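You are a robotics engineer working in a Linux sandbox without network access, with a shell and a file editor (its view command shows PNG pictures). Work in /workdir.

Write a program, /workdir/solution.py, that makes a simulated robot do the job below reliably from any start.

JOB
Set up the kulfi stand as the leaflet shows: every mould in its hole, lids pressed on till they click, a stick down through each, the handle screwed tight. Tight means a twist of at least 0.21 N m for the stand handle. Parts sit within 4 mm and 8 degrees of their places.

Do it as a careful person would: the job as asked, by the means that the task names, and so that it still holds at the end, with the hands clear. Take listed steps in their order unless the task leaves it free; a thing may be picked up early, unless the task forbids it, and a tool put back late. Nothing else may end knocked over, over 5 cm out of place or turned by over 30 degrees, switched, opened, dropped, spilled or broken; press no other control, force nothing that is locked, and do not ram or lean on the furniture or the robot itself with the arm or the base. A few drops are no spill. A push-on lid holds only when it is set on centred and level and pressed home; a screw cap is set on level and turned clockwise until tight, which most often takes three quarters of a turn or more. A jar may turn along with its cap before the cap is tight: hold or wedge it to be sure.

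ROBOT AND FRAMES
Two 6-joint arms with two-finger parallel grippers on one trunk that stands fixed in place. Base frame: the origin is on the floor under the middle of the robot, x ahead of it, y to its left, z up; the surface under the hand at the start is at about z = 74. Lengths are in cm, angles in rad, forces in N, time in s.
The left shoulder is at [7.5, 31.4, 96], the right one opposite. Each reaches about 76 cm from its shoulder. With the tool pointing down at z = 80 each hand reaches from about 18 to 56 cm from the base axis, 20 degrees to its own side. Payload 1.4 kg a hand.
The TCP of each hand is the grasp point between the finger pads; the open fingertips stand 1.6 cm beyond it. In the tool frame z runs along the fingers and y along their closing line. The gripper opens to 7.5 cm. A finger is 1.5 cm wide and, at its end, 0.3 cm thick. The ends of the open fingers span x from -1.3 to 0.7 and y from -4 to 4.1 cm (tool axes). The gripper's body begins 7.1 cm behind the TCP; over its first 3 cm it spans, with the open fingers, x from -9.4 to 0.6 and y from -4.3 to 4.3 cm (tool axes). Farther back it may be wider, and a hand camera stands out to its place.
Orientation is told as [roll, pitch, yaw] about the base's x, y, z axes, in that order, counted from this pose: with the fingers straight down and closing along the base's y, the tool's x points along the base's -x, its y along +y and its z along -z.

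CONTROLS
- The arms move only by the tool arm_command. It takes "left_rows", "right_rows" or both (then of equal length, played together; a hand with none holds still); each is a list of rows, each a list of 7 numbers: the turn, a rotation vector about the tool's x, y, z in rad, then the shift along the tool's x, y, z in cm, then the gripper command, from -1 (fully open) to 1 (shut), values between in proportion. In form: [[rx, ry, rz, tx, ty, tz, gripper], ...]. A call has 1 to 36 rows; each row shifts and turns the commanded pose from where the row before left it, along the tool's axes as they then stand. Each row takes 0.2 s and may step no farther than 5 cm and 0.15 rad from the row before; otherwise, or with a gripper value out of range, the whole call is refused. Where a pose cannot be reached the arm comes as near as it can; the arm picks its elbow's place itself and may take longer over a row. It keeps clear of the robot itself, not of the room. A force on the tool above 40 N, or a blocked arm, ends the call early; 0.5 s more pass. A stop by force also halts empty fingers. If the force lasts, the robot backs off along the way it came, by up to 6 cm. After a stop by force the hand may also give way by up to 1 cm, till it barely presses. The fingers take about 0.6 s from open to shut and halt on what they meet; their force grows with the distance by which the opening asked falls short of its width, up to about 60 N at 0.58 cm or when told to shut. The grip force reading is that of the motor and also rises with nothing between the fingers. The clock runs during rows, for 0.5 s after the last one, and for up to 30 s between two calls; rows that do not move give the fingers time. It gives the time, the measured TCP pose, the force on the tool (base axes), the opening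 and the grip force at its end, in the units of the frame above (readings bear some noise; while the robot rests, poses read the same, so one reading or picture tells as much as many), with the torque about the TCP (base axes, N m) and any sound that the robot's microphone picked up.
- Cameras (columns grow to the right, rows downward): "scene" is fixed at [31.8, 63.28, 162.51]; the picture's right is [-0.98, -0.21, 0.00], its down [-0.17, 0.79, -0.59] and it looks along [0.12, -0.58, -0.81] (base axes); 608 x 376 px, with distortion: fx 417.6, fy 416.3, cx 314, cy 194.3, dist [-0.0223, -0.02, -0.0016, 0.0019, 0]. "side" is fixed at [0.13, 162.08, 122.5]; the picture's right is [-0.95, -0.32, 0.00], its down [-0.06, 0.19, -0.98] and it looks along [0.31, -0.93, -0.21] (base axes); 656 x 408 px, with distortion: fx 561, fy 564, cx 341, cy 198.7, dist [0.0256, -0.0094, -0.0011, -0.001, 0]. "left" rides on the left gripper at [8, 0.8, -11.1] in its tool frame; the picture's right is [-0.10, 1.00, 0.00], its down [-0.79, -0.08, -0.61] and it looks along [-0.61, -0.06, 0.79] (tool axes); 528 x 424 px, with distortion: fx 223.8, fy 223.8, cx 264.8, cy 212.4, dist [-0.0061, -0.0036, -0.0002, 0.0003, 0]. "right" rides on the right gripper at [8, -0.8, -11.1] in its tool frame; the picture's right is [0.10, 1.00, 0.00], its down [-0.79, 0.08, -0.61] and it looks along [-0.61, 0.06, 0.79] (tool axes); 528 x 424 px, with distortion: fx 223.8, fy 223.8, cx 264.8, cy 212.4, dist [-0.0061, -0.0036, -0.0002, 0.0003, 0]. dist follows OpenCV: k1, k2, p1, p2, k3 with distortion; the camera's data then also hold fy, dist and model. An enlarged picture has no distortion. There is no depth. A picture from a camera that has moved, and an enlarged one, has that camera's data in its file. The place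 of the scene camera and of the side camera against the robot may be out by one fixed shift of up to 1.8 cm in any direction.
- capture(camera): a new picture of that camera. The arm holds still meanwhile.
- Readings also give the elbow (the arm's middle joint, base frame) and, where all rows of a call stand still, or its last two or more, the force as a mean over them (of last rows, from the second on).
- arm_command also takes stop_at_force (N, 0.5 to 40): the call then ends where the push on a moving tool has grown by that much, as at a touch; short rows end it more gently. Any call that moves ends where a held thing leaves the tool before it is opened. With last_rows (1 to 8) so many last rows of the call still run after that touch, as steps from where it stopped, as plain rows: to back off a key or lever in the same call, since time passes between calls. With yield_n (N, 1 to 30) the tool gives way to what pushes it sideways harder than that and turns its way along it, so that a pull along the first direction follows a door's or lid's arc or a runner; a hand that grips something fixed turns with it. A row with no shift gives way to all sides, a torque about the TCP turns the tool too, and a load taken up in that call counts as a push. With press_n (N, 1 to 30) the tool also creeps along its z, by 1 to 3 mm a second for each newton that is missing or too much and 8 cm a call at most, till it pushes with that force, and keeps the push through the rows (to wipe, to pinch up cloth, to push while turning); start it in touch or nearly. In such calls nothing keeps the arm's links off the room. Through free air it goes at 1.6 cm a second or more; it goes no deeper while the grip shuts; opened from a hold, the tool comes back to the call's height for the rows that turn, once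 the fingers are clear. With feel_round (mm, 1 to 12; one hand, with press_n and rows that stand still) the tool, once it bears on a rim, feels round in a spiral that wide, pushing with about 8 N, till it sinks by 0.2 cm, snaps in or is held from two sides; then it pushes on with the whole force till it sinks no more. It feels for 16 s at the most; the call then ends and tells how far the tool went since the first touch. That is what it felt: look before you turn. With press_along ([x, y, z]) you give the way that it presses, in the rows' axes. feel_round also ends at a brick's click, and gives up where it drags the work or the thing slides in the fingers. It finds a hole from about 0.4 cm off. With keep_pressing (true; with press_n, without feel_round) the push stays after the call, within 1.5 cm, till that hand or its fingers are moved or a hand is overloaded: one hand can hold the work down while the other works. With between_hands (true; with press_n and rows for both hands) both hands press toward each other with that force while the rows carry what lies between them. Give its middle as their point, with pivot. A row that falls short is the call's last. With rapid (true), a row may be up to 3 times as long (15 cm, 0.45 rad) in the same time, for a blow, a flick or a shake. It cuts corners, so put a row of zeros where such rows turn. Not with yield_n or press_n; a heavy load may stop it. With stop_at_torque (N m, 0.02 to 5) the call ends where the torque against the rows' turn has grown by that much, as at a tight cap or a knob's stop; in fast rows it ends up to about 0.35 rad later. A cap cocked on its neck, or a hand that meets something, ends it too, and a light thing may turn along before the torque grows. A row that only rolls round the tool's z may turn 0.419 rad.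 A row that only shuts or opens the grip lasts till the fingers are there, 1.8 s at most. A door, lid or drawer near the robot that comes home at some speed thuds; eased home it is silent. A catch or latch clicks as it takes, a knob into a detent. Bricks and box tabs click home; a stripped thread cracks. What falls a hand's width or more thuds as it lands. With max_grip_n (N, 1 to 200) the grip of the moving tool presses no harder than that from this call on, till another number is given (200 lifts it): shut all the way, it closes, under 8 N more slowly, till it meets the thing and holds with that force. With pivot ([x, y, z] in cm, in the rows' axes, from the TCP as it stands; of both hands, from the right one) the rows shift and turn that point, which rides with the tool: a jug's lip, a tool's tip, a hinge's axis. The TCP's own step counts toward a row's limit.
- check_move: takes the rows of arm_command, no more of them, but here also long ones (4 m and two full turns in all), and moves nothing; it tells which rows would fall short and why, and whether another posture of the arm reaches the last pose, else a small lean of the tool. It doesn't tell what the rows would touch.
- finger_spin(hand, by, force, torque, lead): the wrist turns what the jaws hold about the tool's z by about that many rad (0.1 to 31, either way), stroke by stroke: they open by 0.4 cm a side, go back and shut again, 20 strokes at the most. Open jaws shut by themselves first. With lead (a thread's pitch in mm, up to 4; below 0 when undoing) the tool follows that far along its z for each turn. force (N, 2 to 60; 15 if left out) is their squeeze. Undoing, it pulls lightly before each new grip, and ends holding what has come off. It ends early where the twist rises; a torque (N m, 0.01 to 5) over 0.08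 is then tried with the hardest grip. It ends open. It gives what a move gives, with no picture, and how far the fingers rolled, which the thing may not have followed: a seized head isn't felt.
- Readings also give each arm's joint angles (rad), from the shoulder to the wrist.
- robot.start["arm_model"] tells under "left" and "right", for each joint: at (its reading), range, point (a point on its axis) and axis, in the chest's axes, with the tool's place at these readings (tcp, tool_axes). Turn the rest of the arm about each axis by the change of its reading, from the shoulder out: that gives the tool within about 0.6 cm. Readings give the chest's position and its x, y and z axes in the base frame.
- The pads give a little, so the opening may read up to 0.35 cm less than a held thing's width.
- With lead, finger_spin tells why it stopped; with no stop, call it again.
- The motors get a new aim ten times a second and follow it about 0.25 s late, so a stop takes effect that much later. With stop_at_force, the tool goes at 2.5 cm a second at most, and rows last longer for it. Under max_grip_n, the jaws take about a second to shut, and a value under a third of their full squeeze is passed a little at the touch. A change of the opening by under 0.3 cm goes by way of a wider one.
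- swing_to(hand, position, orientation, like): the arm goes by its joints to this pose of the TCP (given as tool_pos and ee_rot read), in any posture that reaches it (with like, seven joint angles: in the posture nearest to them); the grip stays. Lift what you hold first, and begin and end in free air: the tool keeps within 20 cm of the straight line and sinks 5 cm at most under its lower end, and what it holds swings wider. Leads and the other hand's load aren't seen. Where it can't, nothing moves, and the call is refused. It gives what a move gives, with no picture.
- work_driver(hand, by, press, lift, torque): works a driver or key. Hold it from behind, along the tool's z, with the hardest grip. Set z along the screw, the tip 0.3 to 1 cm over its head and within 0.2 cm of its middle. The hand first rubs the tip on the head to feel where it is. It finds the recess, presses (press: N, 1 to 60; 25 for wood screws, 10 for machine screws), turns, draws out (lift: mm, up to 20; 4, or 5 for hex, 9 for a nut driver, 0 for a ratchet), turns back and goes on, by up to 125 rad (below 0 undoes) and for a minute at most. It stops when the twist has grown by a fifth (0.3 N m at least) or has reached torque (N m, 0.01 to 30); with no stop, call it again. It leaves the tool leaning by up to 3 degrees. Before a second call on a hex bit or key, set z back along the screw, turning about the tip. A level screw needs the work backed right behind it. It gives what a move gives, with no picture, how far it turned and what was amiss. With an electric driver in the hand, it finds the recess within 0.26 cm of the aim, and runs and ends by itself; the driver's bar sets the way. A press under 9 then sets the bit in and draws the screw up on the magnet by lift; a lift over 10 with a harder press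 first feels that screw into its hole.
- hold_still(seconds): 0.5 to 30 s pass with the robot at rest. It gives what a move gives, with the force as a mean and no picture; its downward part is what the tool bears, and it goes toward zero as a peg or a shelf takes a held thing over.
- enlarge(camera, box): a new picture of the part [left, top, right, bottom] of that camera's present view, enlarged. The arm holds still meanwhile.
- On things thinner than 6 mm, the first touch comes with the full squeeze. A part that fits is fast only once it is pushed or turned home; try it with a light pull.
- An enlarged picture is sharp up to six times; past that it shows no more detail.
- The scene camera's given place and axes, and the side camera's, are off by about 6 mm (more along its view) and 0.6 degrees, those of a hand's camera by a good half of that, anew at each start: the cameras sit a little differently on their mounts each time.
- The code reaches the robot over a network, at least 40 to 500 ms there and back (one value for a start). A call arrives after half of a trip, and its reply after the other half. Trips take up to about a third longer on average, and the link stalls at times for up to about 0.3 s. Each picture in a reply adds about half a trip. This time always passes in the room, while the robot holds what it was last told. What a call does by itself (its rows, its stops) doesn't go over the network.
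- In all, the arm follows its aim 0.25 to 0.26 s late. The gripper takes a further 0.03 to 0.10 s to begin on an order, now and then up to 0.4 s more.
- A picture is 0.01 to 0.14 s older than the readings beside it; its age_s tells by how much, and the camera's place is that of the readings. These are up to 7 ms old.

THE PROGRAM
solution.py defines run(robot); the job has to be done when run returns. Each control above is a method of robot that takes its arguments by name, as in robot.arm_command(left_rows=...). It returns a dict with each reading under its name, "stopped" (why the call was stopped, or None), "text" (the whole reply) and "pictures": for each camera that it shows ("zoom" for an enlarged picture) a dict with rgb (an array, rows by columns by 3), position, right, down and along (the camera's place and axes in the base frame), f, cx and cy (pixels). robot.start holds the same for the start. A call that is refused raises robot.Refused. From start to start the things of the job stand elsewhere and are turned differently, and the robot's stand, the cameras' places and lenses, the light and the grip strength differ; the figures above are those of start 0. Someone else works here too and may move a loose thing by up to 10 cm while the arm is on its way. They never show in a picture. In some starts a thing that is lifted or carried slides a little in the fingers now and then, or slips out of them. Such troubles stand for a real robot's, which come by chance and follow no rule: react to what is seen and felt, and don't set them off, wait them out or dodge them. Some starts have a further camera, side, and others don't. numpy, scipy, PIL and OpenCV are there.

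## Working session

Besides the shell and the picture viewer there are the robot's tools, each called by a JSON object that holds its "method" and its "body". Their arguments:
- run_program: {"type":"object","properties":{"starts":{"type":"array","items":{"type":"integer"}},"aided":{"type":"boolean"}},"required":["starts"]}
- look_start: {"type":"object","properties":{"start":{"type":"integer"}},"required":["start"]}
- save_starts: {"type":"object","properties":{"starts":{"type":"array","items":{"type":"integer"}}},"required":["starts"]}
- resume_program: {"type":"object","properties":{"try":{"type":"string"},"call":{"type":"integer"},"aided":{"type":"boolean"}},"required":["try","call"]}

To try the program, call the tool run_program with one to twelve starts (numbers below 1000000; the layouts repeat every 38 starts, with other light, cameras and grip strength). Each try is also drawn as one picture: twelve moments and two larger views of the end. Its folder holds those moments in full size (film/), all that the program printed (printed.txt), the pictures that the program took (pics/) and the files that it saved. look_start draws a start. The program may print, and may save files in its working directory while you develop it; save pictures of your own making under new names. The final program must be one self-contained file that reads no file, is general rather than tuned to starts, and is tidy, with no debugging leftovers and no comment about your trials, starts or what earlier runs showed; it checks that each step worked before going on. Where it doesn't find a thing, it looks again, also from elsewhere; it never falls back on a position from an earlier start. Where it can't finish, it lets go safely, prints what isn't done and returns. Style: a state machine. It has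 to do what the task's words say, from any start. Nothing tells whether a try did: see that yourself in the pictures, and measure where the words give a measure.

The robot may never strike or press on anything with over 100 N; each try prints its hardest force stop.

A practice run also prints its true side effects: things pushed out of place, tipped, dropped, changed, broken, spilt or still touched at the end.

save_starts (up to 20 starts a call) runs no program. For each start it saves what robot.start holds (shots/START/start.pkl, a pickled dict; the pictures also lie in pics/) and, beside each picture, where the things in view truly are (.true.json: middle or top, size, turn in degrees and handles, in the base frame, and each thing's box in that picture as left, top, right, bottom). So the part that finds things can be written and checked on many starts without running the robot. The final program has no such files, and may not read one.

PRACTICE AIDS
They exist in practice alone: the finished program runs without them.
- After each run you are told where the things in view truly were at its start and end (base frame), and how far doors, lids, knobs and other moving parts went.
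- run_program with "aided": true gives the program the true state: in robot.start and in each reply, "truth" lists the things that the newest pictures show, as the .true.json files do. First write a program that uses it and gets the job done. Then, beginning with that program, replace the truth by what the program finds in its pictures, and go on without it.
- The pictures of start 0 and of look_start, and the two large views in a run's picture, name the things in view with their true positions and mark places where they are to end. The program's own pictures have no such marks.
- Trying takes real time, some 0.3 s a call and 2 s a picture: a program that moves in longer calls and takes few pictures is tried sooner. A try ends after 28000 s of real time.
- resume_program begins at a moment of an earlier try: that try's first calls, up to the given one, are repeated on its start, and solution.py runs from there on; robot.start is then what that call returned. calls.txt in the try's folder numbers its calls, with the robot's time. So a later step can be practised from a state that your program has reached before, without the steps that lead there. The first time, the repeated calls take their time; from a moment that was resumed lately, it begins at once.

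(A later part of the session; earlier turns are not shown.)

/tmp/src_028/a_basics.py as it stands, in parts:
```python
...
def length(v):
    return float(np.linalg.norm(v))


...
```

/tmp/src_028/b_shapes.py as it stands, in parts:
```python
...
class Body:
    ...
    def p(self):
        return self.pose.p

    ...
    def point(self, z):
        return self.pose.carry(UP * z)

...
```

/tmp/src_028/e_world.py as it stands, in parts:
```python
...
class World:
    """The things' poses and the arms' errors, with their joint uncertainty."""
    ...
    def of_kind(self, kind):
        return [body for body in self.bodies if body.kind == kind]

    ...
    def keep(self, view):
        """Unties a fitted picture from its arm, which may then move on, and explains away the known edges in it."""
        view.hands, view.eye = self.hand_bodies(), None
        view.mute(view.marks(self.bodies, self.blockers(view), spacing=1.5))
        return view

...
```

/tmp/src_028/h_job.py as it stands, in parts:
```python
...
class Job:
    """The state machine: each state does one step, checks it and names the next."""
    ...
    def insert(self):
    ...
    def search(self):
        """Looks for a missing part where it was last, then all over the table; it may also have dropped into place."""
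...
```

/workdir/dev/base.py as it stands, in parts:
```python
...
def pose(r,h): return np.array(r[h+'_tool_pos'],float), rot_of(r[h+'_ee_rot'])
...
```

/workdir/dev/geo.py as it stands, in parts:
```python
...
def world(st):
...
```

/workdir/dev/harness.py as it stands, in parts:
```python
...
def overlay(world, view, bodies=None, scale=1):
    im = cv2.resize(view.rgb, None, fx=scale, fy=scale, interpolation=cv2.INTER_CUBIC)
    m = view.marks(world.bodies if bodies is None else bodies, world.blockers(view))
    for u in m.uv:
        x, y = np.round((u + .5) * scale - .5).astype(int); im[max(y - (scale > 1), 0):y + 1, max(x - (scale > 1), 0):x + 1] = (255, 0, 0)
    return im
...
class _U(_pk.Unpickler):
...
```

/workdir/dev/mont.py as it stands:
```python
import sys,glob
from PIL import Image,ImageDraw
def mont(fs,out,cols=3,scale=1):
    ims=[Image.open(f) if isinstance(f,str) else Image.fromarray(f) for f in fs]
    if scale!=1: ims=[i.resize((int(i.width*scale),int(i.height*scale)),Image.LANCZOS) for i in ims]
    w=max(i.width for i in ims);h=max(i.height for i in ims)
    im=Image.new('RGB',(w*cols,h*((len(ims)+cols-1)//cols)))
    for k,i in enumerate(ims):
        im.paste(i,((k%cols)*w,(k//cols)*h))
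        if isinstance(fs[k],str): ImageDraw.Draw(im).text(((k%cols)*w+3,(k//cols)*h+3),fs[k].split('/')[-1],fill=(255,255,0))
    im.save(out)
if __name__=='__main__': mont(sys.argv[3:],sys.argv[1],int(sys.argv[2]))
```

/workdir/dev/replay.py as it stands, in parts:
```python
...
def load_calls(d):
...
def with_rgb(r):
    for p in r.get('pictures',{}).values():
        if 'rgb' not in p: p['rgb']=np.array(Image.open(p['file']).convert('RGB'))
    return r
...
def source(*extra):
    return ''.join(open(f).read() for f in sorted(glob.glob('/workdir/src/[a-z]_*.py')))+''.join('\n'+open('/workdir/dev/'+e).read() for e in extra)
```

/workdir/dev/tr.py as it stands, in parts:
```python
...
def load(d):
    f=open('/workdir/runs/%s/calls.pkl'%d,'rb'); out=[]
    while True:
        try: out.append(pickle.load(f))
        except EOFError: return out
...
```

```bash
cd /workdir; export OMP_NUM_THREADS=1; cat > dev/ck.py <<'E'
# ck.py RUN KIND n1 n2...: bodies of a kind in the checkpoints nearest after these calls, with the truth
import sys,os,glob; sys.path.insert(0,'/workdir/dev')
from replay import *
os.makedirs('/tmp/s1',exist_ok=True); os.chdir('/tmp/s1')
exec(source('harness.py'))
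d='/workdir/runs/'+sys.argv[1]; kind=sys.argv[2]; SPY[:]=[None]; C=load_calls(d); cks=sorted(glob.glob(d+'/ck/*.pkl'))
NAME={'mould':'kulfi mould','lid':'lid','stick':'stick','plate':'plate','handle':'handle','stand':'kulfi stand'}[kind]
for n in map(int,sys.argv[3:]):
    f=[c for c in cks if int(os.path.basename(c)[:4])>=n][0]; job,state,m=_U(open(f,'rb')).load()
    print(os.path.basename(f),[(b.point(b.shape.top/2).round(1).tolist(),round(np.degrees(b.pose.tilt)),'m'*bool(b.mouth)) for b in job.world.of_kind(kind)])
    j=m
    while j>0 and 'truth' not in C[j][2]: j-=1
    print('   truth',[[v for k,v in t.items() if k in('middle','top','middle_cm','top_cm')] or t for t in C[j][2].get('truth',[]) if NAME in t['name']])
E
python dev/ck.py 029_start58 mould 18 104 124 146 154 168 189
```

```text
Traceback (most recent call last):
  File "/workdir/dev/ck.py", line 9, in <module>
    f=[c for c in cks if int(os.path.basename(c)[:4])>=n][0]; job,state,m=_U(open(f,'rb')).load()
                                                                          ~~~~~~~~~~~~~~~~~~~~~^^
AttributeError: Can't get attribute 'Refused' on <module '__main__' from '/workdir/dev/ck.py'>
```

```bash
cd /workdir; export OMP_NUM_THREADS=1; sed -i 's/^exec(source(.harness.py.))/exec(source("harness.py"))\nclass Refused(Exception): pass/' dev/ck.py; python dev/ck.py 029_start58 mould 18 104 124 146 154 168 189
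```

```text
0018_choose.pkl [([36.3, 24.0, 79.6], 0, ''), ([36.3, 40.5, 79.6], 0, ''), ([44.9, 24.0, 79.6], 0, ''), ([44.9, 32.2, 79.6], 0, ''), ([36.4, 32.2, 79.6], 0, '')]
   truth [{'name': 'kulfi mould', 'centre': [36.5, 40.2, 79.6], 'size': [4.4, 4.4, 8.8], 'yaw': -90.0, 'tilt': 0, 'foot_top_z': [75.2, 84.0]}, {'name': 'kulfi mould', 'centre': [36.5, 32.0, 79.6], 'size': [4.4, 4.4, 8.8], 'yaw': -90.0, 'tilt': 0, 'foot_top_z': [75.2, 84.0]}, {'name': 'kulfi mould', 'centre': [36.5, 23.8, 79.6], 'size': [4.4, 4.4, 8.8], 'yaw': -90.0, 'tilt': 0, 'foot_top_z': [75.2, 84.0]}, {'name': 'kulfi mould', 'centre': [45.0, 40.2, 79.6], 'size': [4.4, 4.4, 8.8], 'yaw': -90.0, 'tilt': 0, 'foot_top_z': [75.2, 84.0]}, {'name': 'kulfi mould', 'centre': [45.0, 32.0, 79.6], 'size': [4.4, 4.4, 8.8], 'yaw': -90.0, 'tilt': 0, 'foot_top_z': [75.2, 84.0]}, {'name': 'kulfi mould', 'centre': [45.0, 23.8, 79.6], 'size': [4.4, 4.4, 8.8], 'yaw': -90.0, 'tilt': 0, 'foot_top_z': [75.2, 84.0]}]
0108_aim.pkl [([36.2, 24.2, 81.4], 0, ''), ([36.3, 40.7, 79.6], 0, ''), ([44.9, 24.1, 79.6], 0, ''), ([44.9, 32.4, 79.6], 0, ''), ([43.9, 3.8, 78.7], 1, 'm')]
   truth [{'name': 'kulfi mould', 'centre': [36.5, 40.2, 79.6], 'size': [4.4, 4.4, 8.8], 'yaw': -90.0, 'tilt': 0, 'foot_top_z': [75.2, 84.0]}, {'name': 'kulfi mould', 'centre': [44.2, 3.6, 78.7], 'size': [4.4, 4.4, 8.8], 'yaw': -129.0, 'tilt': 1, 'foot_top_z': [74.3, 83.1]}, {'name': 'kulfi mould', 'centre': [36.4, 23.9, 81.4], 'size': [4.4, 4.4, 8.8], 'yaw': -90.0, 'tilt': 1, 'foot_top_z': [76.9, 85.8]}, {'name': 'kulfi mould', 'centre': [45.0, 40.2, 79.6], 'size': [4.4, 4.4, 8.8], 'yaw': -90.0, 'tilt': 0, 'foot_top_z': [75.2, 84.0]}, {'name': 'kulfi mould', 'centre': [45.0, 32.0, 79.6], 'size': [4.4, 4.4, 8.8], 'yaw': -90.0, 'tilt': 0, 'foot_top_z':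 [75.2, 84.0]}, {'name': 'kulfi mould', 'centre': [45.0, 23.8, 79.6], 'size': [4.4, 4.4, 8.8], 'yaw': -90.0, 'tilt': 0, 'foot_top_z': [75.2, 84.0]}]
0124_choose.pkl [([36.3, 40.7, 79.6], 0, ''), ([44.9, 24.1, 79.6], 0, ''), ([44.9, 32.4, 79.6], 0, ''), ([43.9, 3.7, 78.7], 1, 'm'), ([45.2, 14.8, 76.0], 88, '')]
   truth [{'name': 'kulfi mould', 'centre': [36.5, 40.2, 79.6], 'size': [4.4, 4.4, 8.8], 'yaw': -90.0, 'tilt': 0, 'foot_top_z': [75.2, 84.0]}, {'name': 'kulfi mould', 'centre': [44.2, 3.5, 78.7], 'size': [4.4, 4.4, 8.8], 'yaw': -129.0, 'tilt': 0, 'foot_top_z': [74.3, 83.1]}, {'name': 'kulfi mould', 'centre': [46.0, 15.3, 75.7], 'size': [4.4, 4.4, 8.8], 'yaw': -122.0, 'tilt': 83, 'foot_top_z': [72.1, 79.3]}, {'name': 'kulfi mould', 'centre': [45.0, 40.2, 79.6], 'size': [4.4, 4.4, 8.8], 'yaw': -90.0, 'tilt': 0, 'foot_top_z': [75.2, 84.0]}, {'name': 'kulfi mould', 'centre': [45.0, 32.0, 79.6], 'size': [4.4, 4.4, 8.8], 'yaw': -90.0, 'tilt': 0, 'foot_top_z': [75.2, 84.0]}, {'name': 'kulfi mould', 'centre': [45.0, 23.8, 79.6], 'size': [4.4, 4.4, 8.8], 'yaw': -90.0, 'tilt': 0, 'foot_top_z': [75.2, 84.0]}]
0146_choose.pkl [([44.8, 9.8, 78.7], 1, 'm'), ([44.9, 24.0, 79.6], 0, ''), ([44.9, 32.3, 79.6], 0, ''), ([43.9, 3.7, 78.7], 1, 'm'), ([45.1, 14.9, 76.0], 88, '')]
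   truth [{'name': 'kulfi mould', 'centre': [45.1, 9.5, 78.7], 'size': [4.4, 4.4, 8.8], 'yaw': -177.0, 'tilt': 0, 'foot_top_z': [74.3, 83.1]}, {'name': 'kulfi mould', 'centre': [44.2, 3.5, 78.7], 'size': [4.4, 4.4, 8.8], 'yaw': -129.0, 'tilt': 0, 'foot_top_z': [74.3, 83.1]}, {'name': 'kulfi mould', 'centre': [46.0, 15.3, 75.7], 'size': [4.4, 4.4, 8.8], 'yaw': -122.0, 'tilt': 83, 'foot_top_z': [72.1, 79.3]}, {'name': 'kulfi mould', 'centre': [45.0, 40.2, 79.6], 'size': [4.4, 4.4, 8.8], 'yaw': -90.0, 'tilt': 0, 'foot_top_z': [75.2, 84.0]}, {'name': 'kulfi mould', 'centre': [45.0, 32.0, 79.6], 'size': [4.4, 4.4, 8.8], 'yaw': -90.0, 'tilt': 0, 'foot_top_z': [75.2, 84.0]}, {'name': 'kulfi mould', 'centre': [45.0, 23.8, 79.6], 'size': [4.4, 4.4, 8.8], 'yaw': -90.0, 'tilt': 0, 'foot_top_z': [75.2, 84.0]}]
0154_recover.pkl [([44.8, 9.8, 78.7], 1, 'm'), ([44.9, 24.0, 79.6], 0, ''), ([45.1, 28.8, 91.7], 1, ''), ([43.9, 3.7, 78.7], 1, 'm'), ([45.1, 14.9, 76.0], 88, '')]
   truth [{'name': 'kulfi mould', 'centre': [45.1, 9.5, 78.7], 'size': [4.4, 4.4, 8.8], 'yaw': -177.0, 'tilt': 0, 'foot_top_z': [74.3, 83.1]}, {'name': 'kulfi mould', 'centre': [44.2, 3.5, 78.7], 'size': [4.4, 4.4, 8.8], 'yaw': -129.0, 'tilt': 0, 'foot_top_z': [74.3, 83.1]}, {'name': 'kulfi mould', 'centre': [46.0, 15.3, 75.7], 'size': [4.4, 4.4, 8.8], 'yaw': -122.0, 'tilt': 83, 'foot_top_z': [72.1, 79.3]}, {'name': 'kulfi mould', 'centre': [45.0, 40.2, 79.6], 'size': [4.4, 4.4, 8.8], 'yaw': -90.0, 'tilt': 0, 'foot_top_z': [75.2, 84.0]}, {'name': 'kulfi mould', 'centre': [45.0, 29.0, 79.6], 'size': [4.4, 4.4, 8.8], 'yaw': -90.0, 'tilt': 0, 'foot_top_z': [75.2, 84.0]}, {'name': 'kulfi mould', 'centre': [45.0, 23.8, 79.6], 'size': [4.4, 4.4, 8.8], 'yaw': -90.0, 'tilt': 0, 'foot_top_z': [75.2, 84.0]}]
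0168_choose.pkl [([44.8, 9.7, 78.7], 1, 'm'), ([44.9, 24.1, 79.6], 0, ''), ([43.9, 3.7, 78.7], 1, 'm'), ([45.1, 14.8, 75.9], 88, ''), ([44.8, 40.6, 79.6], 0, '')]
   truth [{'name': 'kulfi mould', 'centre': [45.1, 9.5, 78.7], 'size': [4.4, 4.4, 8.8], 'yaw': -177.0, 'tilt': 0, 'foot_top_z': [74.3, 83.1]}, {'name': 'kulfi mould', 'centre': [44.2, 3.5, 78.7], 'size': [4.4, 4.4, 8.8], 'yaw': -129.0, 'tilt': 0, 'foot_top_z': [74.3, 83.1]}, {'name': 'kulfi mould', 'centre': [46.0, 15.3, 75.7], 'size': [4.4, 4.4, 8.8], 'yaw': -122.0, 'tilt': 83, 'foot_top_z': [72.1, 79.3]}, {'name': 'kulfi mould', 'centre': [45.0, 40.2, 79.6], 'size': [4.4, 4.4, 8.8], 'yaw': -90.0, 'tilt': 0, 'foot_top_z': [75.2, 84.0]}, {'name': 'kulfi mould', 'centre': [45.0, 29.0, 79.6], 'size': [4.4, 4.4, 8.8], 'yaw': -90.0, 'tilt': 0, 'foot_top_z': [75.2, 84.0]}, {'name': 'kulfi mould', 'centre': [45.0, 23.8, 79.6], 'size': [4.4, 4.4, 8.8], 'yaw': -90.0, 'tilt': 0, 'foot_top_z': [75.2, 84.0]}]
0189_choose.pkl [([44.8, 9.8, 78.7], 1, 'm'), ([44.8, 24.1, 79.6], 0, ''), ([43.9, 3.7, 78.7], 1, 'm'), ([45.1, 14.9, 75.9], 88, ''), ([38.4, 1.6, 78.7], 1, 'm')]
   truth [{'name': 'kulfi mould', 'centre': [45.1, 9.5, 78.7], 'size': [4.4, 4.4, 8.8], 'yaw': -177.0, 'tilt': 0, 'foot_top_z': [74.3, 83.1]}, {'name': 'kulfi mould', 'centre': [44.2, 3.5, 78.7], 'size': [4.4, 4.4, 8.8], 'yaw': -129.0, 'tilt': 0, 'foot_top_z': [74.3, 83.1]}, {'name': 'kulfi mould', 'centre': [46.0, 15.3, 75.7], 'size': [4.4, 4.4, 8.8], 'yaw': -122.0, 'tilt': 83, 'foot_top_z': [72.1, 79.3]}, {'name': 'kulfi mould', 'centre': [38.7, 1.3, 78.7], 'size': [4.4, 4.4, 8.8], 'yaw': -106.0, 'tilt': 1, 'foot_top_z': [74.3, 83.1]}, {'name': 'kulfi mould', 'centre': [45.0, 29.0, 79.6], 'size': [4.4, 4.4, 8.8], 'yaw': -90.0, 'tilt': 0, 'foot_top_z': [75.2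, 84.0]}, {'name': 'kulfi mould', 'centre': [45.0, 23.8, 79.6], 'size': [4.4, 4.4, 8.8], 'yaw': -90.0, 'tilt': 0, 'foot_top_z': [75.2, 84.0]}]
```

```bash
cd /workdir; export OMP_NUM_THREADS=1; sed -i "s/\[\[v for k,v in t.items() if k in('middle','top','middle_cm','top_cm')\] or t for t/[(t['centre'],t['tilt']) for t/" dev/ck.py; python dev/ck.py 029_start61 mould 125 248;  python dev/ck.py 029_start57 mould 129 155 206 292 349 398; awk '$1>=125 && $1<=142' runs/029_start61/log.txt | grep -E "again|STATE" | cut -c1-200; ls runs/029_start61/ov | awk -F. '$1>=125 && $1<=160' | tr '\n' ' '
```

```text
0125_recover.pkl [([41.6, 5.3, 90.8], 1, ''), ([45.0, 23.7, 79.6], 0, ''), ([45.3, 4.1, 78.8], 1, 'm'), ([45.1, 40.2, 79.6], 0, ''), ([36.5, 40.2, 79.6], 0, ''), ([45.0, 31.9, 79.6], 0, '')]
   truth [([36.5, 40.2, 79.6], 0), ([45.4, 4.2, 78.7], 0), ([41.1, 16.4, 79.3], 140), ([45.0, 40.2, 79.6], 0), ([45.0, 32.0, 79.6], 0), ([45.0, 23.8, 79.6], 0)]
0248_recover.pkl [([45.0, 23.7, 79.6], 0, ''), ([45.2, 4.0, 78.8], 1, 'm'), ([45.1, 40.2, 79.6], 0, ''), ([36.5, 40.2, 79.6], 0, ''), ([45.0, 31.9, 79.6], 0, '')]
   truth [([36.5, 40.2, 79.6], 0), ([45.4, 4.2, 78.7], 0), ([41.1, 16.4, 79.3], 140), ([45.0, 40.2, 79.6], 0), ([45.0, 32.0, 79.6], 0), ([45.0, 23.8, 79.6], 0)]
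0129_recover.pkl [([46.2, 23.7, 79.6], 0, ''), ([46.3, 32.0, 79.6], 0, ''), ([37.8, 40.4, 79.6], 0, ''), ([37.6, 23.8, 79.6], 0, ''), ([46.3, 40.3, 79.6], 0, ''), ([51.8, 11.0, 90.1], 83, '')]
   truth [([36.5, 40.2, 79.6], 0), ([48.4, 10.0, 78.6], 135), ([36.5, 23.8, 79.6], 0), ([45.9, 48.0, 76.4], 94), ([41.7, 36.5, 77.0], 83), ([45.7, 29.4, 77.0], 83)]
0155_choose.pkl [([46.2, 23.7, 79.6], 0, ''), ([46.3, 32.0, 79.6], 0, ''), ([37.8, 40.4, 79.6], 0, ''), ([37.6, 23.8, 79.6], 0, ''), ([46.3, 40.3, 79.6], 0, ''), ([47.0, 29.4, 76.9], 83, '')]
   truth [([36.5, 40.2, 79.6], 0), ([48.4, 10.0, 78.6], 135), ([36.5, 23.8, 79.6], 0), ([45.9, 48.0, 76.4], 94), ([41.7, 36.5, 77.0], 83), ([45.7, 29.4, 77.0], 83)]
0206_recover.pkl [([46.2, 23.8, 79.6], 0, ''), ([46.2, 32.0, 79.6], 0, ''), ([38.4, 0.5, 78.7], 1, 'm'), ([43.6, 3.4, 78.8], 1, 'm'), ([46.3, 40.4, 79.6], 0, ''), ([47.1, 29.4, 76.9], 82, '')]
   truth [([37.4, 0.5, 78.7], 0), ([48.4, 10.0, 78.6], 135), ([42.7, 3.4, 78.7], 1), ([45.9, 48.0, 76.4], 94), ([41.1, 36.2, 77.0], 83), ([45.7, 29.4, 77.0], 83)]
0292_recover.pkl [([46.3, 23.8, 79.6], 0, ''), ([38.4, 0.5, 78.7], 1, 'm'), ([43.6, 3.4, 78.8], 1, 'm'), ([46.4, 40.4, 79.6], 0, ''), ([33.3, 3.7, 78.8], 0, 'm'), ([43.8, 9.5, 78.8], 0, 'm')]
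   truth [([37.4, 0.5, 78.7], 0), ([48.6, 9.7, 78.6], 135), ([42.7, 3.4, 78.7], 0), ([45.9, 48.0, 76.4], 94), ([42.8, 9.4, 78.7], 1), ([32.3, 3.6, 78.7], 1)]
0349_choose.pkl [([38.5, 0.5, 78.7], 1, 'm'), ([43.7, 3.3, 78.8], 1, 'm'), ([46.3, 40.4, 79.6], 0, ''), ([33.4, 3.6, 78.8], 1, 'm'), ([43.9, 9.4, 78.8], 0, 'm'), ([47.2, 48.3, 76.4], 94, '')]
   truth [([37.4, 0.5, 78.7], 0), ([48.6, 9.7, 78.6], 135), ([42.7, 3.4, 78.7], 0), ([45.9, 48.0, 76.4], 94), ([42.8, 9.4, 78.7], 1), ([32.3, 3.6, 78.7], 1)]
0398_recover.pkl [([38.4, 0.5, 78.7], 1, 'm'), ([43.6, 3.3, 78.8], 1, 'm'), ([46.3, 40.4, 79.6], 0, ''), ([33.3, 3.7, 78.8], 1, 'm'), ([43.8, 9.4, 78.8], 0, 'm'), ([38.8, 12.6, 78.7], 1, 'm')]
   truth [([37.4, 0.5, 78.7], 0), ([48.6, 9.7, 78.6], 135), ([42.7, 3.4, 78.7], 0), ([37.7, 12.5, 78.7], 0), ([42.8, 9.4, 78.7], 1), ([32.3, 3.6, 78.7], 1)]
 125  262.9 == STATE recover
 128  266.2 == STATE search
 140  293.0    again mould [43.89 10.   78.74] -> [43.85  9.93 78.81] [-0.07 -0.    1.  ] [-0.02  0.01  0.08  0.09]
 140  293.0    again mould [38.16 11.75 78.75] -> [38.18 11.93 78.67] [ 0.01 -0.07  1.  ] [-0.05 -0.04 -0.03  0.2 ]
 140  293.0    again mould [33.77  7.66 78.74] -> [33.88  7.68 79.02] [-0.03 -0.02  1.  ] [0.04 0.04 0.06 0.15]
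 140  293.0    again mould [35.11  1.82 78.73] -> [35.2   1.7  78.92] [0.11 0.08 0.99] [-0.08 -0.02  0.11  0.12]
 140  293.0    again mould [40.85  0.06 78.72] -> [40.72  0.06 78.7 ] [ 0.08 -0.01  1.  ] [-0.24 -0.03 -0.    0.04]
 140  293.0    again mould [40.85  0.06 79.42] -> [40.86 -0.07 79.65] [-0.04 -0.03  1.  ] [-0.04 -0.04 -0.02  0.15]
 140  293.0    again mould [40.85  0.06 80.12] -> [40.81  0.09 80.2 ] [-0.06 -0.1   0.99] [-0.    0.01  0.02  0.21]
 140  293.0    again mould [40.85  0.06 80.82] -> [40.65 -0.05 81.15] [ 0.02 -0.05  1.  ] [-0.04 -0.01  0.03  0.13]
 140  293.0    again mould [40.85  0.06 81.52] -> [40.67 -0.14 81.61] [-0.03 -0.04  1.  ] [-0.02 -0.    0.04  0.1 ]
 140  293.0    again mould [32.17  6.77 75.37] -> [32.67  6.65 75.51] [0.03 0.96 0.27] [0.03 0.12 0.14 0.18]
 140  293.0    again mould [40.44 17.78 79.6 ] -> [40.65 17.82 79.42] [-0.27 -0.82  0.5 ] [0.02 0.1  0.14 0.26]
 140  293.0    again mould [37.36  4.14 77.2 ] -> [37.48  4.31 76.81] [-0.59 -0.63  0.5 ] [0.01 0.13 0.2  0.52]
 140  293.0    again mould [41.03  2.72 77.6 ] -> [40.87  2.92 77.36] [-0.07 -0.86  0.51] [0.03 0.04 0.15 0.6 ]
 140  293.0    again mould [33.33  0.09 75.37] -> [33.92  0.47 75.27] [-0.17  0.98  0.05] [0.05 0.09 0.15 0.32]
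 140  293.0    again mould [32.25  6.54 75.37] -> [32.68  6.39 75.47] [0.02 0.97 0.26] [0.06 0.09 0.17 0.18]
 140  293.0    again mould [41.4   8.88 80.06] -> [41.62  9.05 79.87] [-0.51 -0.86  0.08] [-0.06 -0.05  0.16  0.3 ]
 140  293.0    again mould [38.15  4.15 83.83] -> [38.13  4.11 83.84] [-0.31 -0.41  0.86] [-0.03  0.06  0.22  0.29]
 140  293.0    again mould [36.29  8.86 77.8 ] -> [36.45  8.55 77.92] [-0.82 -0.32  0.47] [-0.01  0.03  0.07  0.44]
 140  293.0    again mould [40.57 16.21 79.86] -> [40.77 16.18 79.76] [ 0.29 -0.96 -0.  ] [-0.04  0.18  0.31  0.42]
 140  293.0    again mould [46.57  5.44 80.66] -> [46.88  5.76 80.67] [-0.81 -0.58  0.07] [0.   0.11 0.12 0.17]
 140  293.0    again mould [40.11 -0.34 78.37] -> [40.04 -0.16 78.85] [ 0.02 -0.99  0.15] [-0.09  0.1   0.17  0.49]
0134.jpg 0137.jpg 0140.jpg 0146.jpg 0149.jpg 0152.jpg 0157.jpg 0160.jpg 
```

```bash
cd /workdir; export OMP_NUM_THREADS=1; cat > dev/tt.py <<'E'
# tt.py RUN KEY a b: the truth of things whenever it changes
import sys; sys.path.insert(0,'/workdir/dev')
from replay import *
C=load_calls('/workdir/runs/'+sys.argv[1]); key=sys.argv[2]; a,b=map(int,sys.argv[3:5]); last=None
for j in range(a,min(b,len(C)-1)+1):
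    T=[(tuple(t['centre']),t['tilt']) for t in C[j][2].get('truth',[]) if key in t['name']]
    if T and (last is None or len(T)!=len(last) or any(np.abs(np.subtract(x[0],y[0])).max()>0.35 for x,y in zip(T,last))): print(j,C[j][0],T); last=T
E
python dev/tt.py 029_start57 "kulfi mould" 85 135;  awk '$1>=104 && $1<=130' runs/029_start57/log.txt | grep -v -E "again|guess" | cut -c1-160
```

```text
85 arm_command [((36.5, 40.2, 79.6), 0), ((36.5, 32.0, 79.6), 0), ((36.5, 23.8, 79.6), 0), ((45.0, 40.2, 79.6), 0), ((45.0, 32.0, 79.6), 0), ((45.0, 23.8, 79.6), 0)]
88 arm_command [((36.5, 40.2, 79.6), 0), ((36.3, 31.9, 81.4), 1), ((36.5, 23.8, 79.6), 0), ((45.0, 40.2, 79.6), 0), ((45.0, 32.0, 79.6), 0), ((45.0, 23.8, 79.6), 0)]
89 arm_command [((36.5, 40.2, 79.6), 0), ((44.8, 19.8, 77.0), 82), ((36.5, 23.8, 79.6), 0), ((45.3, 44.6, 78.5), 60), ((42.4, 36.8, 77.0), 83), ((48.9, 27.9, 77.0), 83)]
90 arm_command [((36.5, 40.2, 79.6), 0), ((44.8, 19.9, 76.9), 83), ((36.5, 23.8, 79.6), 0), ((45.9, 48.0, 76.4), 94), ((41.7, 36.5, 77.0), 83), ((47.4, 28.7, 77.0), 83)]
91 arm_command [((36.5, 40.2, 79.6), 0), ((44.8, 19.9, 76.9), 83), ((36.5, 23.8, 79.6), 0), ((45.9, 48.0, 76.4), 94), ((41.7, 36.5, 77.0), 83), ((46.9, 28.9, 77.0), 83)]
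92 arm_command [((36.5, 40.2, 79.6), 0), ((44.8, 19.9, 76.9), 83), ((36.5, 23.8, 79.6), 0), ((45.9, 48.0, 76.4), 94), ((41.7, 36.5, 77.0), 83), ((48.7, 28.0, 77.0), 83)]
93 arm_command [((36.5, 40.2, 79.6), 0), ((44.8, 19.9, 76.9), 83), ((36.5, 23.8, 79.6), 0), ((45.9, 48.0, 76.4), 94), ((41.7, 36.5, 77.0), 83), ((47.7, 28.5, 77.0), 83)]
94 arm_command [((36.5, 40.2, 79.6), 0), ((44.8, 19.9, 76.9), 83), ((36.5, 23.8, 79.6), 0), ((45.9, 48.0, 76.4), 94), ((41.7, 36.5, 77.0), 83), ((45.7, 29.4, 77.0), 83)]
110 arm_command [((36.5, 40.2, 79.6), 0), ((44.7, 19.9, 81.4), 83), ((36.5, 23.8, 79.6), 0), ((45.9, 48.0, 76.4), 94), ((41.7, 36.5, 77.0), 83), ((45.7, 29.4, 77.0), 83)]
111 arm_command [((36.5, 40.2, 79.6), 0), ((51.0, 11.4, 91.0), 82), ((36.5, 23.8, 79.6), 0), ((45.9, 48.0, 76.4), 94), ((41.7, 36.5, 77.0), 83), ((45.7, 29.4, 77.0), 83)]
112 arm_command [((36.5, 40.2, 79.6), 0), ((51.1, 11.2, 79.6), 84), ((36.5, 23.8, 79.6), 0), ((45.9, 48.0, 76.4), 94), ((41.7, 36.5, 77.0), 83), ((45.7, 29.4, 77.0), 83)]
114 arm_command [((36.5, 40.2, 79.6), 0), ((51.2, 11.0, 77.6), 83), ((36.5, 23.8, 79.6), 0), ((45.9, 48.0, 76.4), 94), ((41.7, 36.5, 77.0), 83), ((45.7, 29.4, 77.0), 83)]
115 arm_command [((36.5, 40.2, 79.6), 0), ((51.0, 10.9, 76.8), 84), ((36.5, 23.8, 79.6), 0), ((45.9, 48.0, 76.4), 94), ((41.7, 36.5, 77.0), 83), ((45.7, 29.4, 77.0), 83)]
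117 arm_command [((36.5, 40.2, 79.6), 0), ((51.0, 10.9, 76.3), 84), ((36.5, 23.8, 79.6), 0), ((45.9, 48.0, 76.4), 94), ((41.7, 36.5, 77.0), 83), ((45.7, 29.4, 77.0), 83)]
119 arm_command [((36.5, 40.2, 79.6), 0), ((51.2, 10.8, 75.7), 83), ((36.5, 23.8, 79.6), 0), ((45.9, 48.0, 76.4), 94), ((41.7, 36.5, 77.0), 83), ((45.7, 29.4, 77.0), 83)]
128 arm_command [((36.5, 40.2, 79.6), 0), ((51.0, 10.8, 80.0), 84), ((36.5, 23.8, 79.6), 0), ((45.9, 48.0, 76.4), 94), ((41.7, 36.5, 77.0), 83), ((45.7, 29.4, 77.0), 83)]
129 arm_command [((36.5, 40.2, 79.6), 0), ((48.4, 10.0, 78.6), 135), ((36.5, 23.8, 79.6), 0), ((45.9, 48.0, 76.4), 94), ((41.7, 36.5, 77.0), 83), ((45.7, 29.4, 77.0), 83)]
 104  247.9 found mould 0.69 [45.95 19.91 77.02] [0.42 0.9  0.11] 
 104  247.9 == STATE choose
 104  247.9 choose fallen mould [44.1  15.94 76.55] [0.42 0.9  0.11] left 1 1.0 [  0.  70. 180.]
 104  247.9 == STATE pick_fallen
 107  288.6    look ['left'] mould 0.78 group 0.00 nar:0.86 mou:-0.03 mou:0.67 mou:0.78
 108  291.1      settle [-0.   -0.09 -0.1 ] [0. 0. 0. 0. 0. 0.]
 109  293.4    grip mould 3.15 16.7
 110  295.5 == STATE set_down
 110  295.5 berth [52.59 15.34 75.34] [-0.13 -0.99  0.1 ]
 113  306.7    look ['left'] mould 0.78 group 0.00 nar:0.80 mou:0.06 sti:-0.52 pla:0.90 mou:0.78
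 113  306.7      lower [0.13 0.28 3.8 ] [0. 0. 0. 0. 0. 0.]
 114  308.9      lower [0.16 0.1  1.71] [-4.39  1.08 -4.51 -0.74 -5.73 -3.6 ]
 115  309.9      lower [-0.04  0.05  1.01] [  0.61   8.1  -10.84   5.96   2.11   1.18]
 116  310.9      lower [-0.06  0.03  0.84] [  1.31   5.81 -11.67   7.48   2.76   0.54]
 117  311.9      lower [ 0.04 -0.    0.48] [ 1.72  7.06 -9.63  2.2   3.47  0.77]
 118  312.9      lower [ 0.17 -0.11  0.37] [ 2.13  1.86 -2.8  -1.41  4.18  1.01]
 121  317.8 == STATE choose
 121  317.8 choose fallen mould [52.73 15.23 75.34] [-0.13 -0.99  0.1 ] left 1 1.0 [  0.  70. 180.]
 121  317.8 == STATE pick_fallen
 124  323.5    look ['left'] mould 0.74 group 0.00 nar:0.77 pla:0.89 mou:0.74
 125  326.1      settle [-0.05  0.13 -0.27] [0. 0. 0. 0. 0. 0.]
 126  327.1      settle [-0.01  0.11  0.04] [-2.25  4.85 -2.21  0.68 -2.02 -2.78]
 127  329.7    grip mould 3.07 16.1
 128  331.4 == STATE set_down
 128  331.4 berth [52.56 15.34 75.34] [-0.13 -0.99  0.1 ]
 129  334.7    [arm_command] stopped=stopped in row 8 (left hand): the held thing left the tool; the commanded pose is now the measured one ['stopped in row 8 (
 129  334.7    SLIP mould [52.41 15.3  89.56] 1.0 3.07
 129  334.7 TROUBLE set_down the mould slipped out of the left hand
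 129  334.7 == STATE recover
```

```bash
cd /workdir; export OMP_NUM_THREADS=1; for s in 60 66; do n=$(grep "DEV DROP handle" runs/029_start$s/log.txt | awk '{print $1}'); ls runs/029_start$s/ov | awk -F. -v n=$n '$1>=n && $1<=n+16' | tr '\n' ' '; python dev/ck.py 029_start$s handle $n | head -1; done; python - <<'E'
import sys; sys.path.insert(0,'/workdir/dev')
from replay import *
for s,n in ((60,583),(66,563)):
    C=load_calls('/workdir/runs/029_start%d'%s)
    print([ (j,C[j][0],p['file'].split('/')[-1]) for j in range(n,n+16) for p in C[j][2].get('pictures',{}).values()])
    print([l for j in range(n-2,n+3) for l in C[j][2]['text'].split('\n') if 'heard' in l])
E
```

```text
0591.jpg 0594.jpg 0597.jpg 0583_recover.pkl [([38.3, 5.9, 96.1], 0, '')]
0571.jpg 0574.jpg 0577.jpg 0563_recover.pkl [([39.5, 5.7, 95.9], 0, '')]
[(588, 'capture', '643_right.png'), (589, 'capture', '644_left.png'), (590, 'enlarge', '645_zoom.png'), (591, 'enlarge', '646_zoom.png'), (593, 'capture', '648_right.png'), (594, 'enlarge', '649_zoom.png'), (596, 'capture', '651_right.png'), (597, 'enlarge', '652_zoom.png')]
[]
[(568, 'capture', '618_right.png'), (569, 'capture', '619_left.png'), (570, 'enlarge', '620_zoom.png'), (571, 'enlarge', '621_zoom.png'), (573, 'capture', '623_right.png'), (574, 'enlarge', '624_zoom.png'), (576, 'capture', '626_right.png'), (577, 'enlarge', '627_zoom.png')]
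[]
```

```bash
cd /workdir; python dev/mont.py /tmp/m.png 3 runs/029_start60/pics/{645,646,652}_zoom.png runs/029_start66/pics/{620,621,627}_zoom.png
```

```text
(no output)
```

View /tmp/m.png

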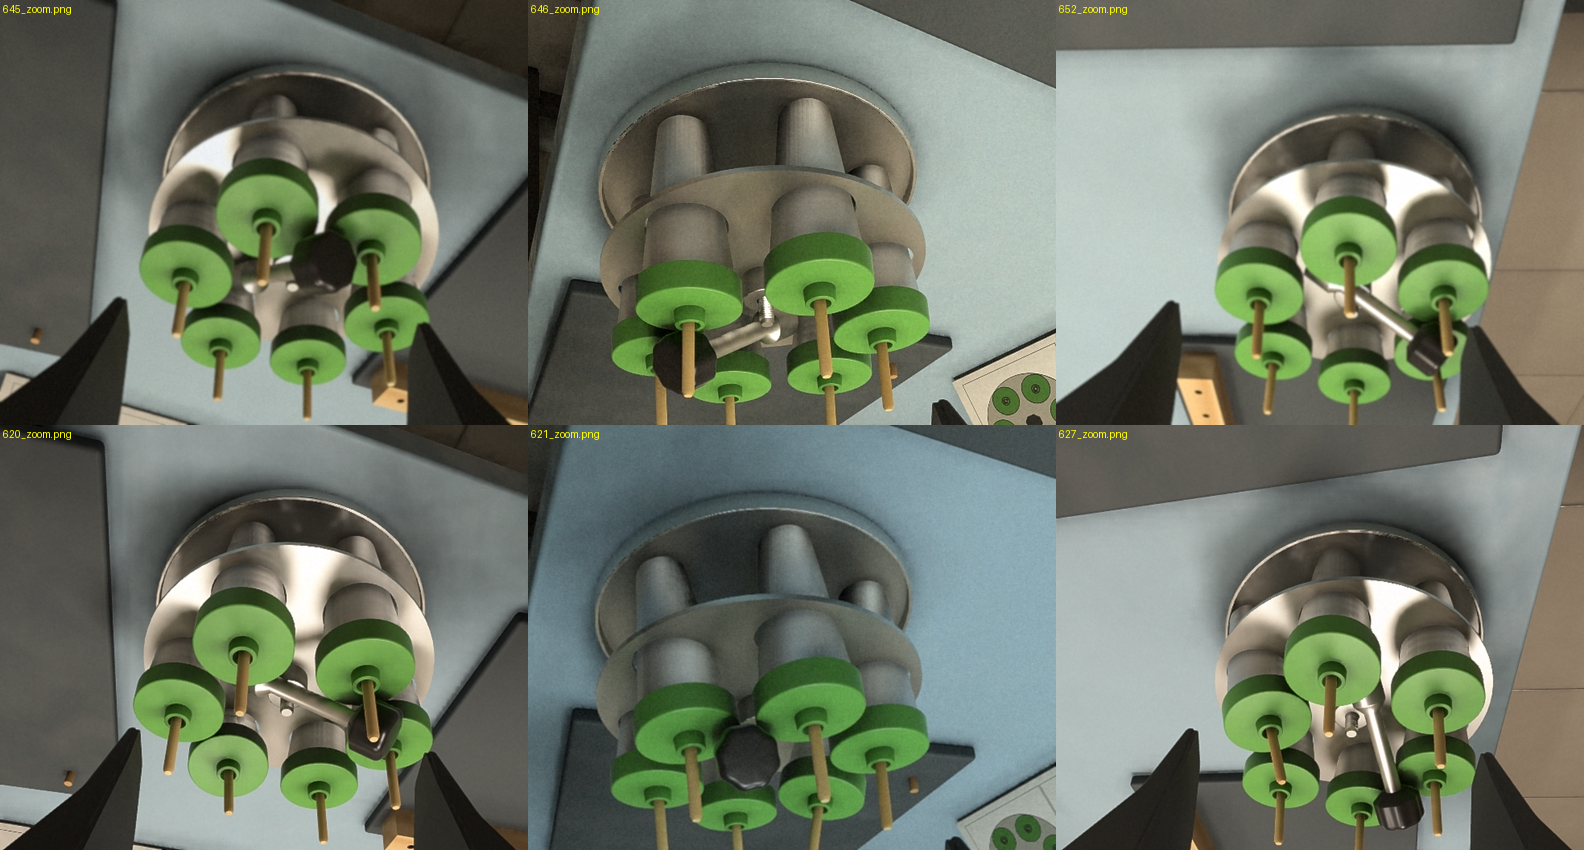

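```bash
cd /workdir; export OMP_NUM_THREADS=1; cat > dev/s2.py <<'E'
# replays the first place of recorded searches: s2.py run:n ... [v]
import sys,os,glob,io,time; sys.path.insert(0,'/workdir/dev')
from replay import *
os.makedirs('/tmp/s1',exist_ok=True); os.chdir('/tmp/s1')
exec(source('harness.py'))
World.fit=_fit
LINES=[]
def log(*a): LINES.append(' '.join(map(str,a)))
class End(Exception): pass
class Refused(Exception): pass
class Strict:
    class Refused(Exception): pass
    def __init__(s,d): s.C=load_calls(d); s.start=s.C[0][2]; s.n=0; s.t=0
    def nxt(s):
        j=s.n+1
        while j<len(s.C) and s.C[j][0] not in('capture','enlarge'): j+=1
        if j>s.last: raise End
        return j
    def arm_command(s,**k):
        j=s.nxt()-1
        while s.C[j][0] in('capture','enlarge'): j-=1
        return s.C[j][2]
    def capture(s,**k):
        s.n=s.nxt(); return with_rgb(s.C[s.n][2])
    enlarge=capture
NAME={'mould':'kulfi mould','lid':'lid','stick':'stick','plate':'plate','handle':'handle','stand':'kulfi stand'}
def load(spec,state='search'):
    run,n=spec.split(':'); run=run if '_' in run else '029_start'+run; d='/workdir/runs/'+run; r=Strict(d); SPY[:]=[r]; cks=sorted(glob.glob(d+'/ck/*.pkl'))
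    f=[c for c in cks if c.endswith('_%s.pkl'%state) and int(os.path.basename(c)[:4])>=int(n)][0]
    job,state,r.n=_U(open(f,'rb')).load(); r.last=min([int(os.path.basename(g)[:4]) for g in cks if int(os.path.basename(g)[:4])>r.n],default=9999)
    return r,job
def truth(r,kind):
    j=r.n
    while j>0 and 'truth' not in r.C[j][2]: j-=1
    return [(t['centre'],t['tilt']) for t in r.C[j][2].get('truth',[]) if NAME[kind] in t['name']]
if __name__=='__main__':
    V='v' in sys.argv; MOST=int(os.environ.get('MOST',1)); _lr=Job.look_round
    for spec in [a for a in sys.argv[1:] if ':' in a]:
        r,job=load(spec); kind=job.part.kind; count=[0]; keep=[]; LINES.clear(); t0=time.time(); known=[b for b in job.world.of_kind(kind) if b is not job.part]
        def look_round(self,place):
            if count[0]>=MOST: raise End
            count[0]+=1; w,e=_lr(self,place); keep[:]=e; log('place',place,'%.0fs'%(time.time()-t0)); return w,e
        Job.look_round=look_round
        try: res=job.search()
        except (End,Trouble) as e: res=repr(e)
        T=truth(r,kind); new=[b for b in job.world.of_kind(kind) if b not in known]
        print(spec,kind,res,'%.0fs'%(time.time()-t0),'lost',[c for c in T if all(length(b.point(b.shape.top/2)-c[0])>2 for b in known)],flush=True)
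        for l in LINES:
            if V or l.startswith(('found','gone')): print('     ',l)
        if keep: cv2.imwrite('%s.jpg'%spec.replace(':','_'),np.hstack([overlay(job.world,v,None,1) for v in keep])[...,::-1])
E
(python dev/s2.py 58:110 v > /tmp/a.txt &  python dev/s2.py 60:583 v > /tmp/b.txt; wait); cut -c1-170 /tmp/a.txt /tmp/b.txt
```

```text
58:110 mould choose 60s lost [([46.0, 15.3, 75.7], 83), ([45.0, 40.2, 79.6], 0)]
      place [43.18 14.64 74.  ] 3s
         again mould [40.17 13.62 78.71] -> [40.2  13.47 78.84] [0.05 0.03 1.  ] [-0.11 -0.   -0.    0.14]
         again mould [34.58 11.44 78.7 ] -> [34.86 11.36 78.78] [ 0.03 -0.07  1.  ] [-0.04 -0.04 -0.02  0.01]
         again mould [33.67  5.51 78.69] -> [33.8   5.54 79.  ] [-0.09  0.01  1.  ] [0.03 0.04 0.08 0.1 ]
         again mould [38.34  1.76 78.69] -> [38.34  1.71 78.6 ] [-0.05  0.04  1.  ] [-0.08 -0.08  0.05  0.1 ]
         again mould [44.85  9.86 78.71] -> [45.1   9.75 78.43] [0.03 0.04 1.  ] [0.06 0.07 0.07 0.1 ]
         again mould [44.85  9.86 79.41] -> [44.92  9.67 79.43] [-0.02  0.11  0.99] [-0.    0.04  0.1   0.12]
         again mould [44.85  9.86 80.11] -> [44.88  9.84 80.06] [-0.09 -0.05  1.  ] [-0.04 -0.01 -0.01  0.01]
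         again mould [44.85  9.86 80.81] -> [44.84  9.95 80.52] [ 0.09 -0.01  1.  ] [-0.02  0.    0.02  0.09]
         again mould [44.85  9.86 81.51] -> [44.84  9.81 81.38] [ 0.02 -0.13  0.99] [-0.   -0.    0.06  0.11]
         again mould [45.66 14.74 75.97] -> [45.15 14.82 75.96] [ 0.78 -0.63  0.03] [0.   0.54 0.64 0.76]
         again mould [45.67 14.85 76.37] -> [45.47 14.88 75.88] [ 0.64 -0.76  0.09] [0.   0.34 0.46 0.5 ]
         again mould [43.29 14.95 77.77] -> [43.64 14.86 76.94] [ 0.68 -0.74 -0.  ] [0.   0.23 0.44 0.44]
         again mould [32.87 11.69 75.37] -> [33.42 11.05 75.39] [0.46 0.87 0.16] [0.03 0.14 0.14 0.17]
         again mould [35.27  3.74 85.81] -> [35.3   3.77 85.58] [-0.04  0.49  0.87] [0.   0.   0.13 0.16]
         again mould [45.96 10.59 77.37] -> [45.61 10.54 77.16] [ 0.45  0.89 -0.01] [0.01 0.18 0.28 0.54]
         again mould [33.18 11.01 79.57] -> [33.45 10.58 79.69] [-0.64  0.75  0.14] [-0.06 -0.03  0.14  0.14]
         again mould [36.27  9.18 77.2 ] -> [36.16  9.03 77.31] [-0.52  0.66  0.54] [0.07 0.1  0.22 0.64]
         again mould [45.2  20.47 81.2 ] -> [45.24 20.18 81.35] [-0.48  0.59  0.64] [-0.02  0.04  0.06  0.11]
         again mould [46.07 15.11 76.17] -> [46.2  15.03 76.32] [-0.95  0.29  0.07] [0.   0.15 0.31 0.44]
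         again mould [48.38 21.45 78.2 ] -> [48.12 21.23 78.02] [-0.76 -0.3   0.58] [-0.03  0.07  0.17  0.18]
         again mould [45.03 18.22 81.67] -> [45.32 18.64 81.73] [-0.85 -0.01  0.53] [0.12 0.15 0.2  0.31]
      found mould 0.65 [45.15 14.82 75.96] [ 0.78 -0.63  0.03] 
60:583 handle End() 24s lost []
      place [38.27  5.85 74.  ] 3s
         again handle [36.45  6.78 86.4 ] -> [36.28  6.64 86.26] [0.02 0.02 1.  ] [-0.13 -0.1  -0.08 -0.06]
         again handle [24.91 11.36 83.2 ] -> [24.88 11.41 83.31] [ 0.01 -0.06  1.  ] [-0.02  0.03  0.1   0.16]
         again handle [25.09 11.9  82.4 ] -> [25.   11.95 82.32] [-0.1  -0.03  0.99] [-0.    0.09  0.16  0.17]
         again handle [28.2  -1.51 79.46] -> [28.27 -1.5  79.38] [-0.04  0.99  0.1 ] [-0.06  0.13  0.14  0.31]
         again handle [32.68 -0.86 77.14] -> [32.79 -0.84 77.17] [-0.8  -0.09  0.59] [-0.    0.05  0.09  0.15]
         again handle [25.42  5.07 83.83] -> [25.3   5.09 83.96] [0.07 0.99 0.09] [0.02 0.12 0.13 0.24]
         again handle [33.61  3.53 84.31] -> [33.59  3.63 84.33] [-0.77 -0.17  0.61] [-0.13  0.12  0.17  0.19]
         again handle [34.58  4.13 83.83] -> [34.51  4.26 83.86] [-0.75  0.65  0.14] [0.12 0.2  0.25 0.3 ]
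         again handle [31.92  7.01 85.31] -> [31.96  7.07 85.36] [-0.43 -0.73  0.54] [0.08 0.1  0.13 0.27]
         again handle [42.25 -3.28 78.6 ] -> [42.38 -3.37 78.42] [0.07 0.09 0.99] [-0.01  0.09  0.1   0.27]
         again handle [31.16 17.15 76.26] -> [31.15 17.35 76.73] [ 0.96 -0.24  0.13] [0.   0.08 0.08 0.14]
         again handle [49.05  4.02 85.71] -> [49.18  4.   85.93] [-0.6   0.63  0.5 ] [-0.01 -0.    0.    0.06]
         again handle [31.76 -1.41 77.14] -> [31.81 -1.32 77.06] [ 0.57 -0.53  0.63] [-0.02  0.11  0.21  0.22]
```

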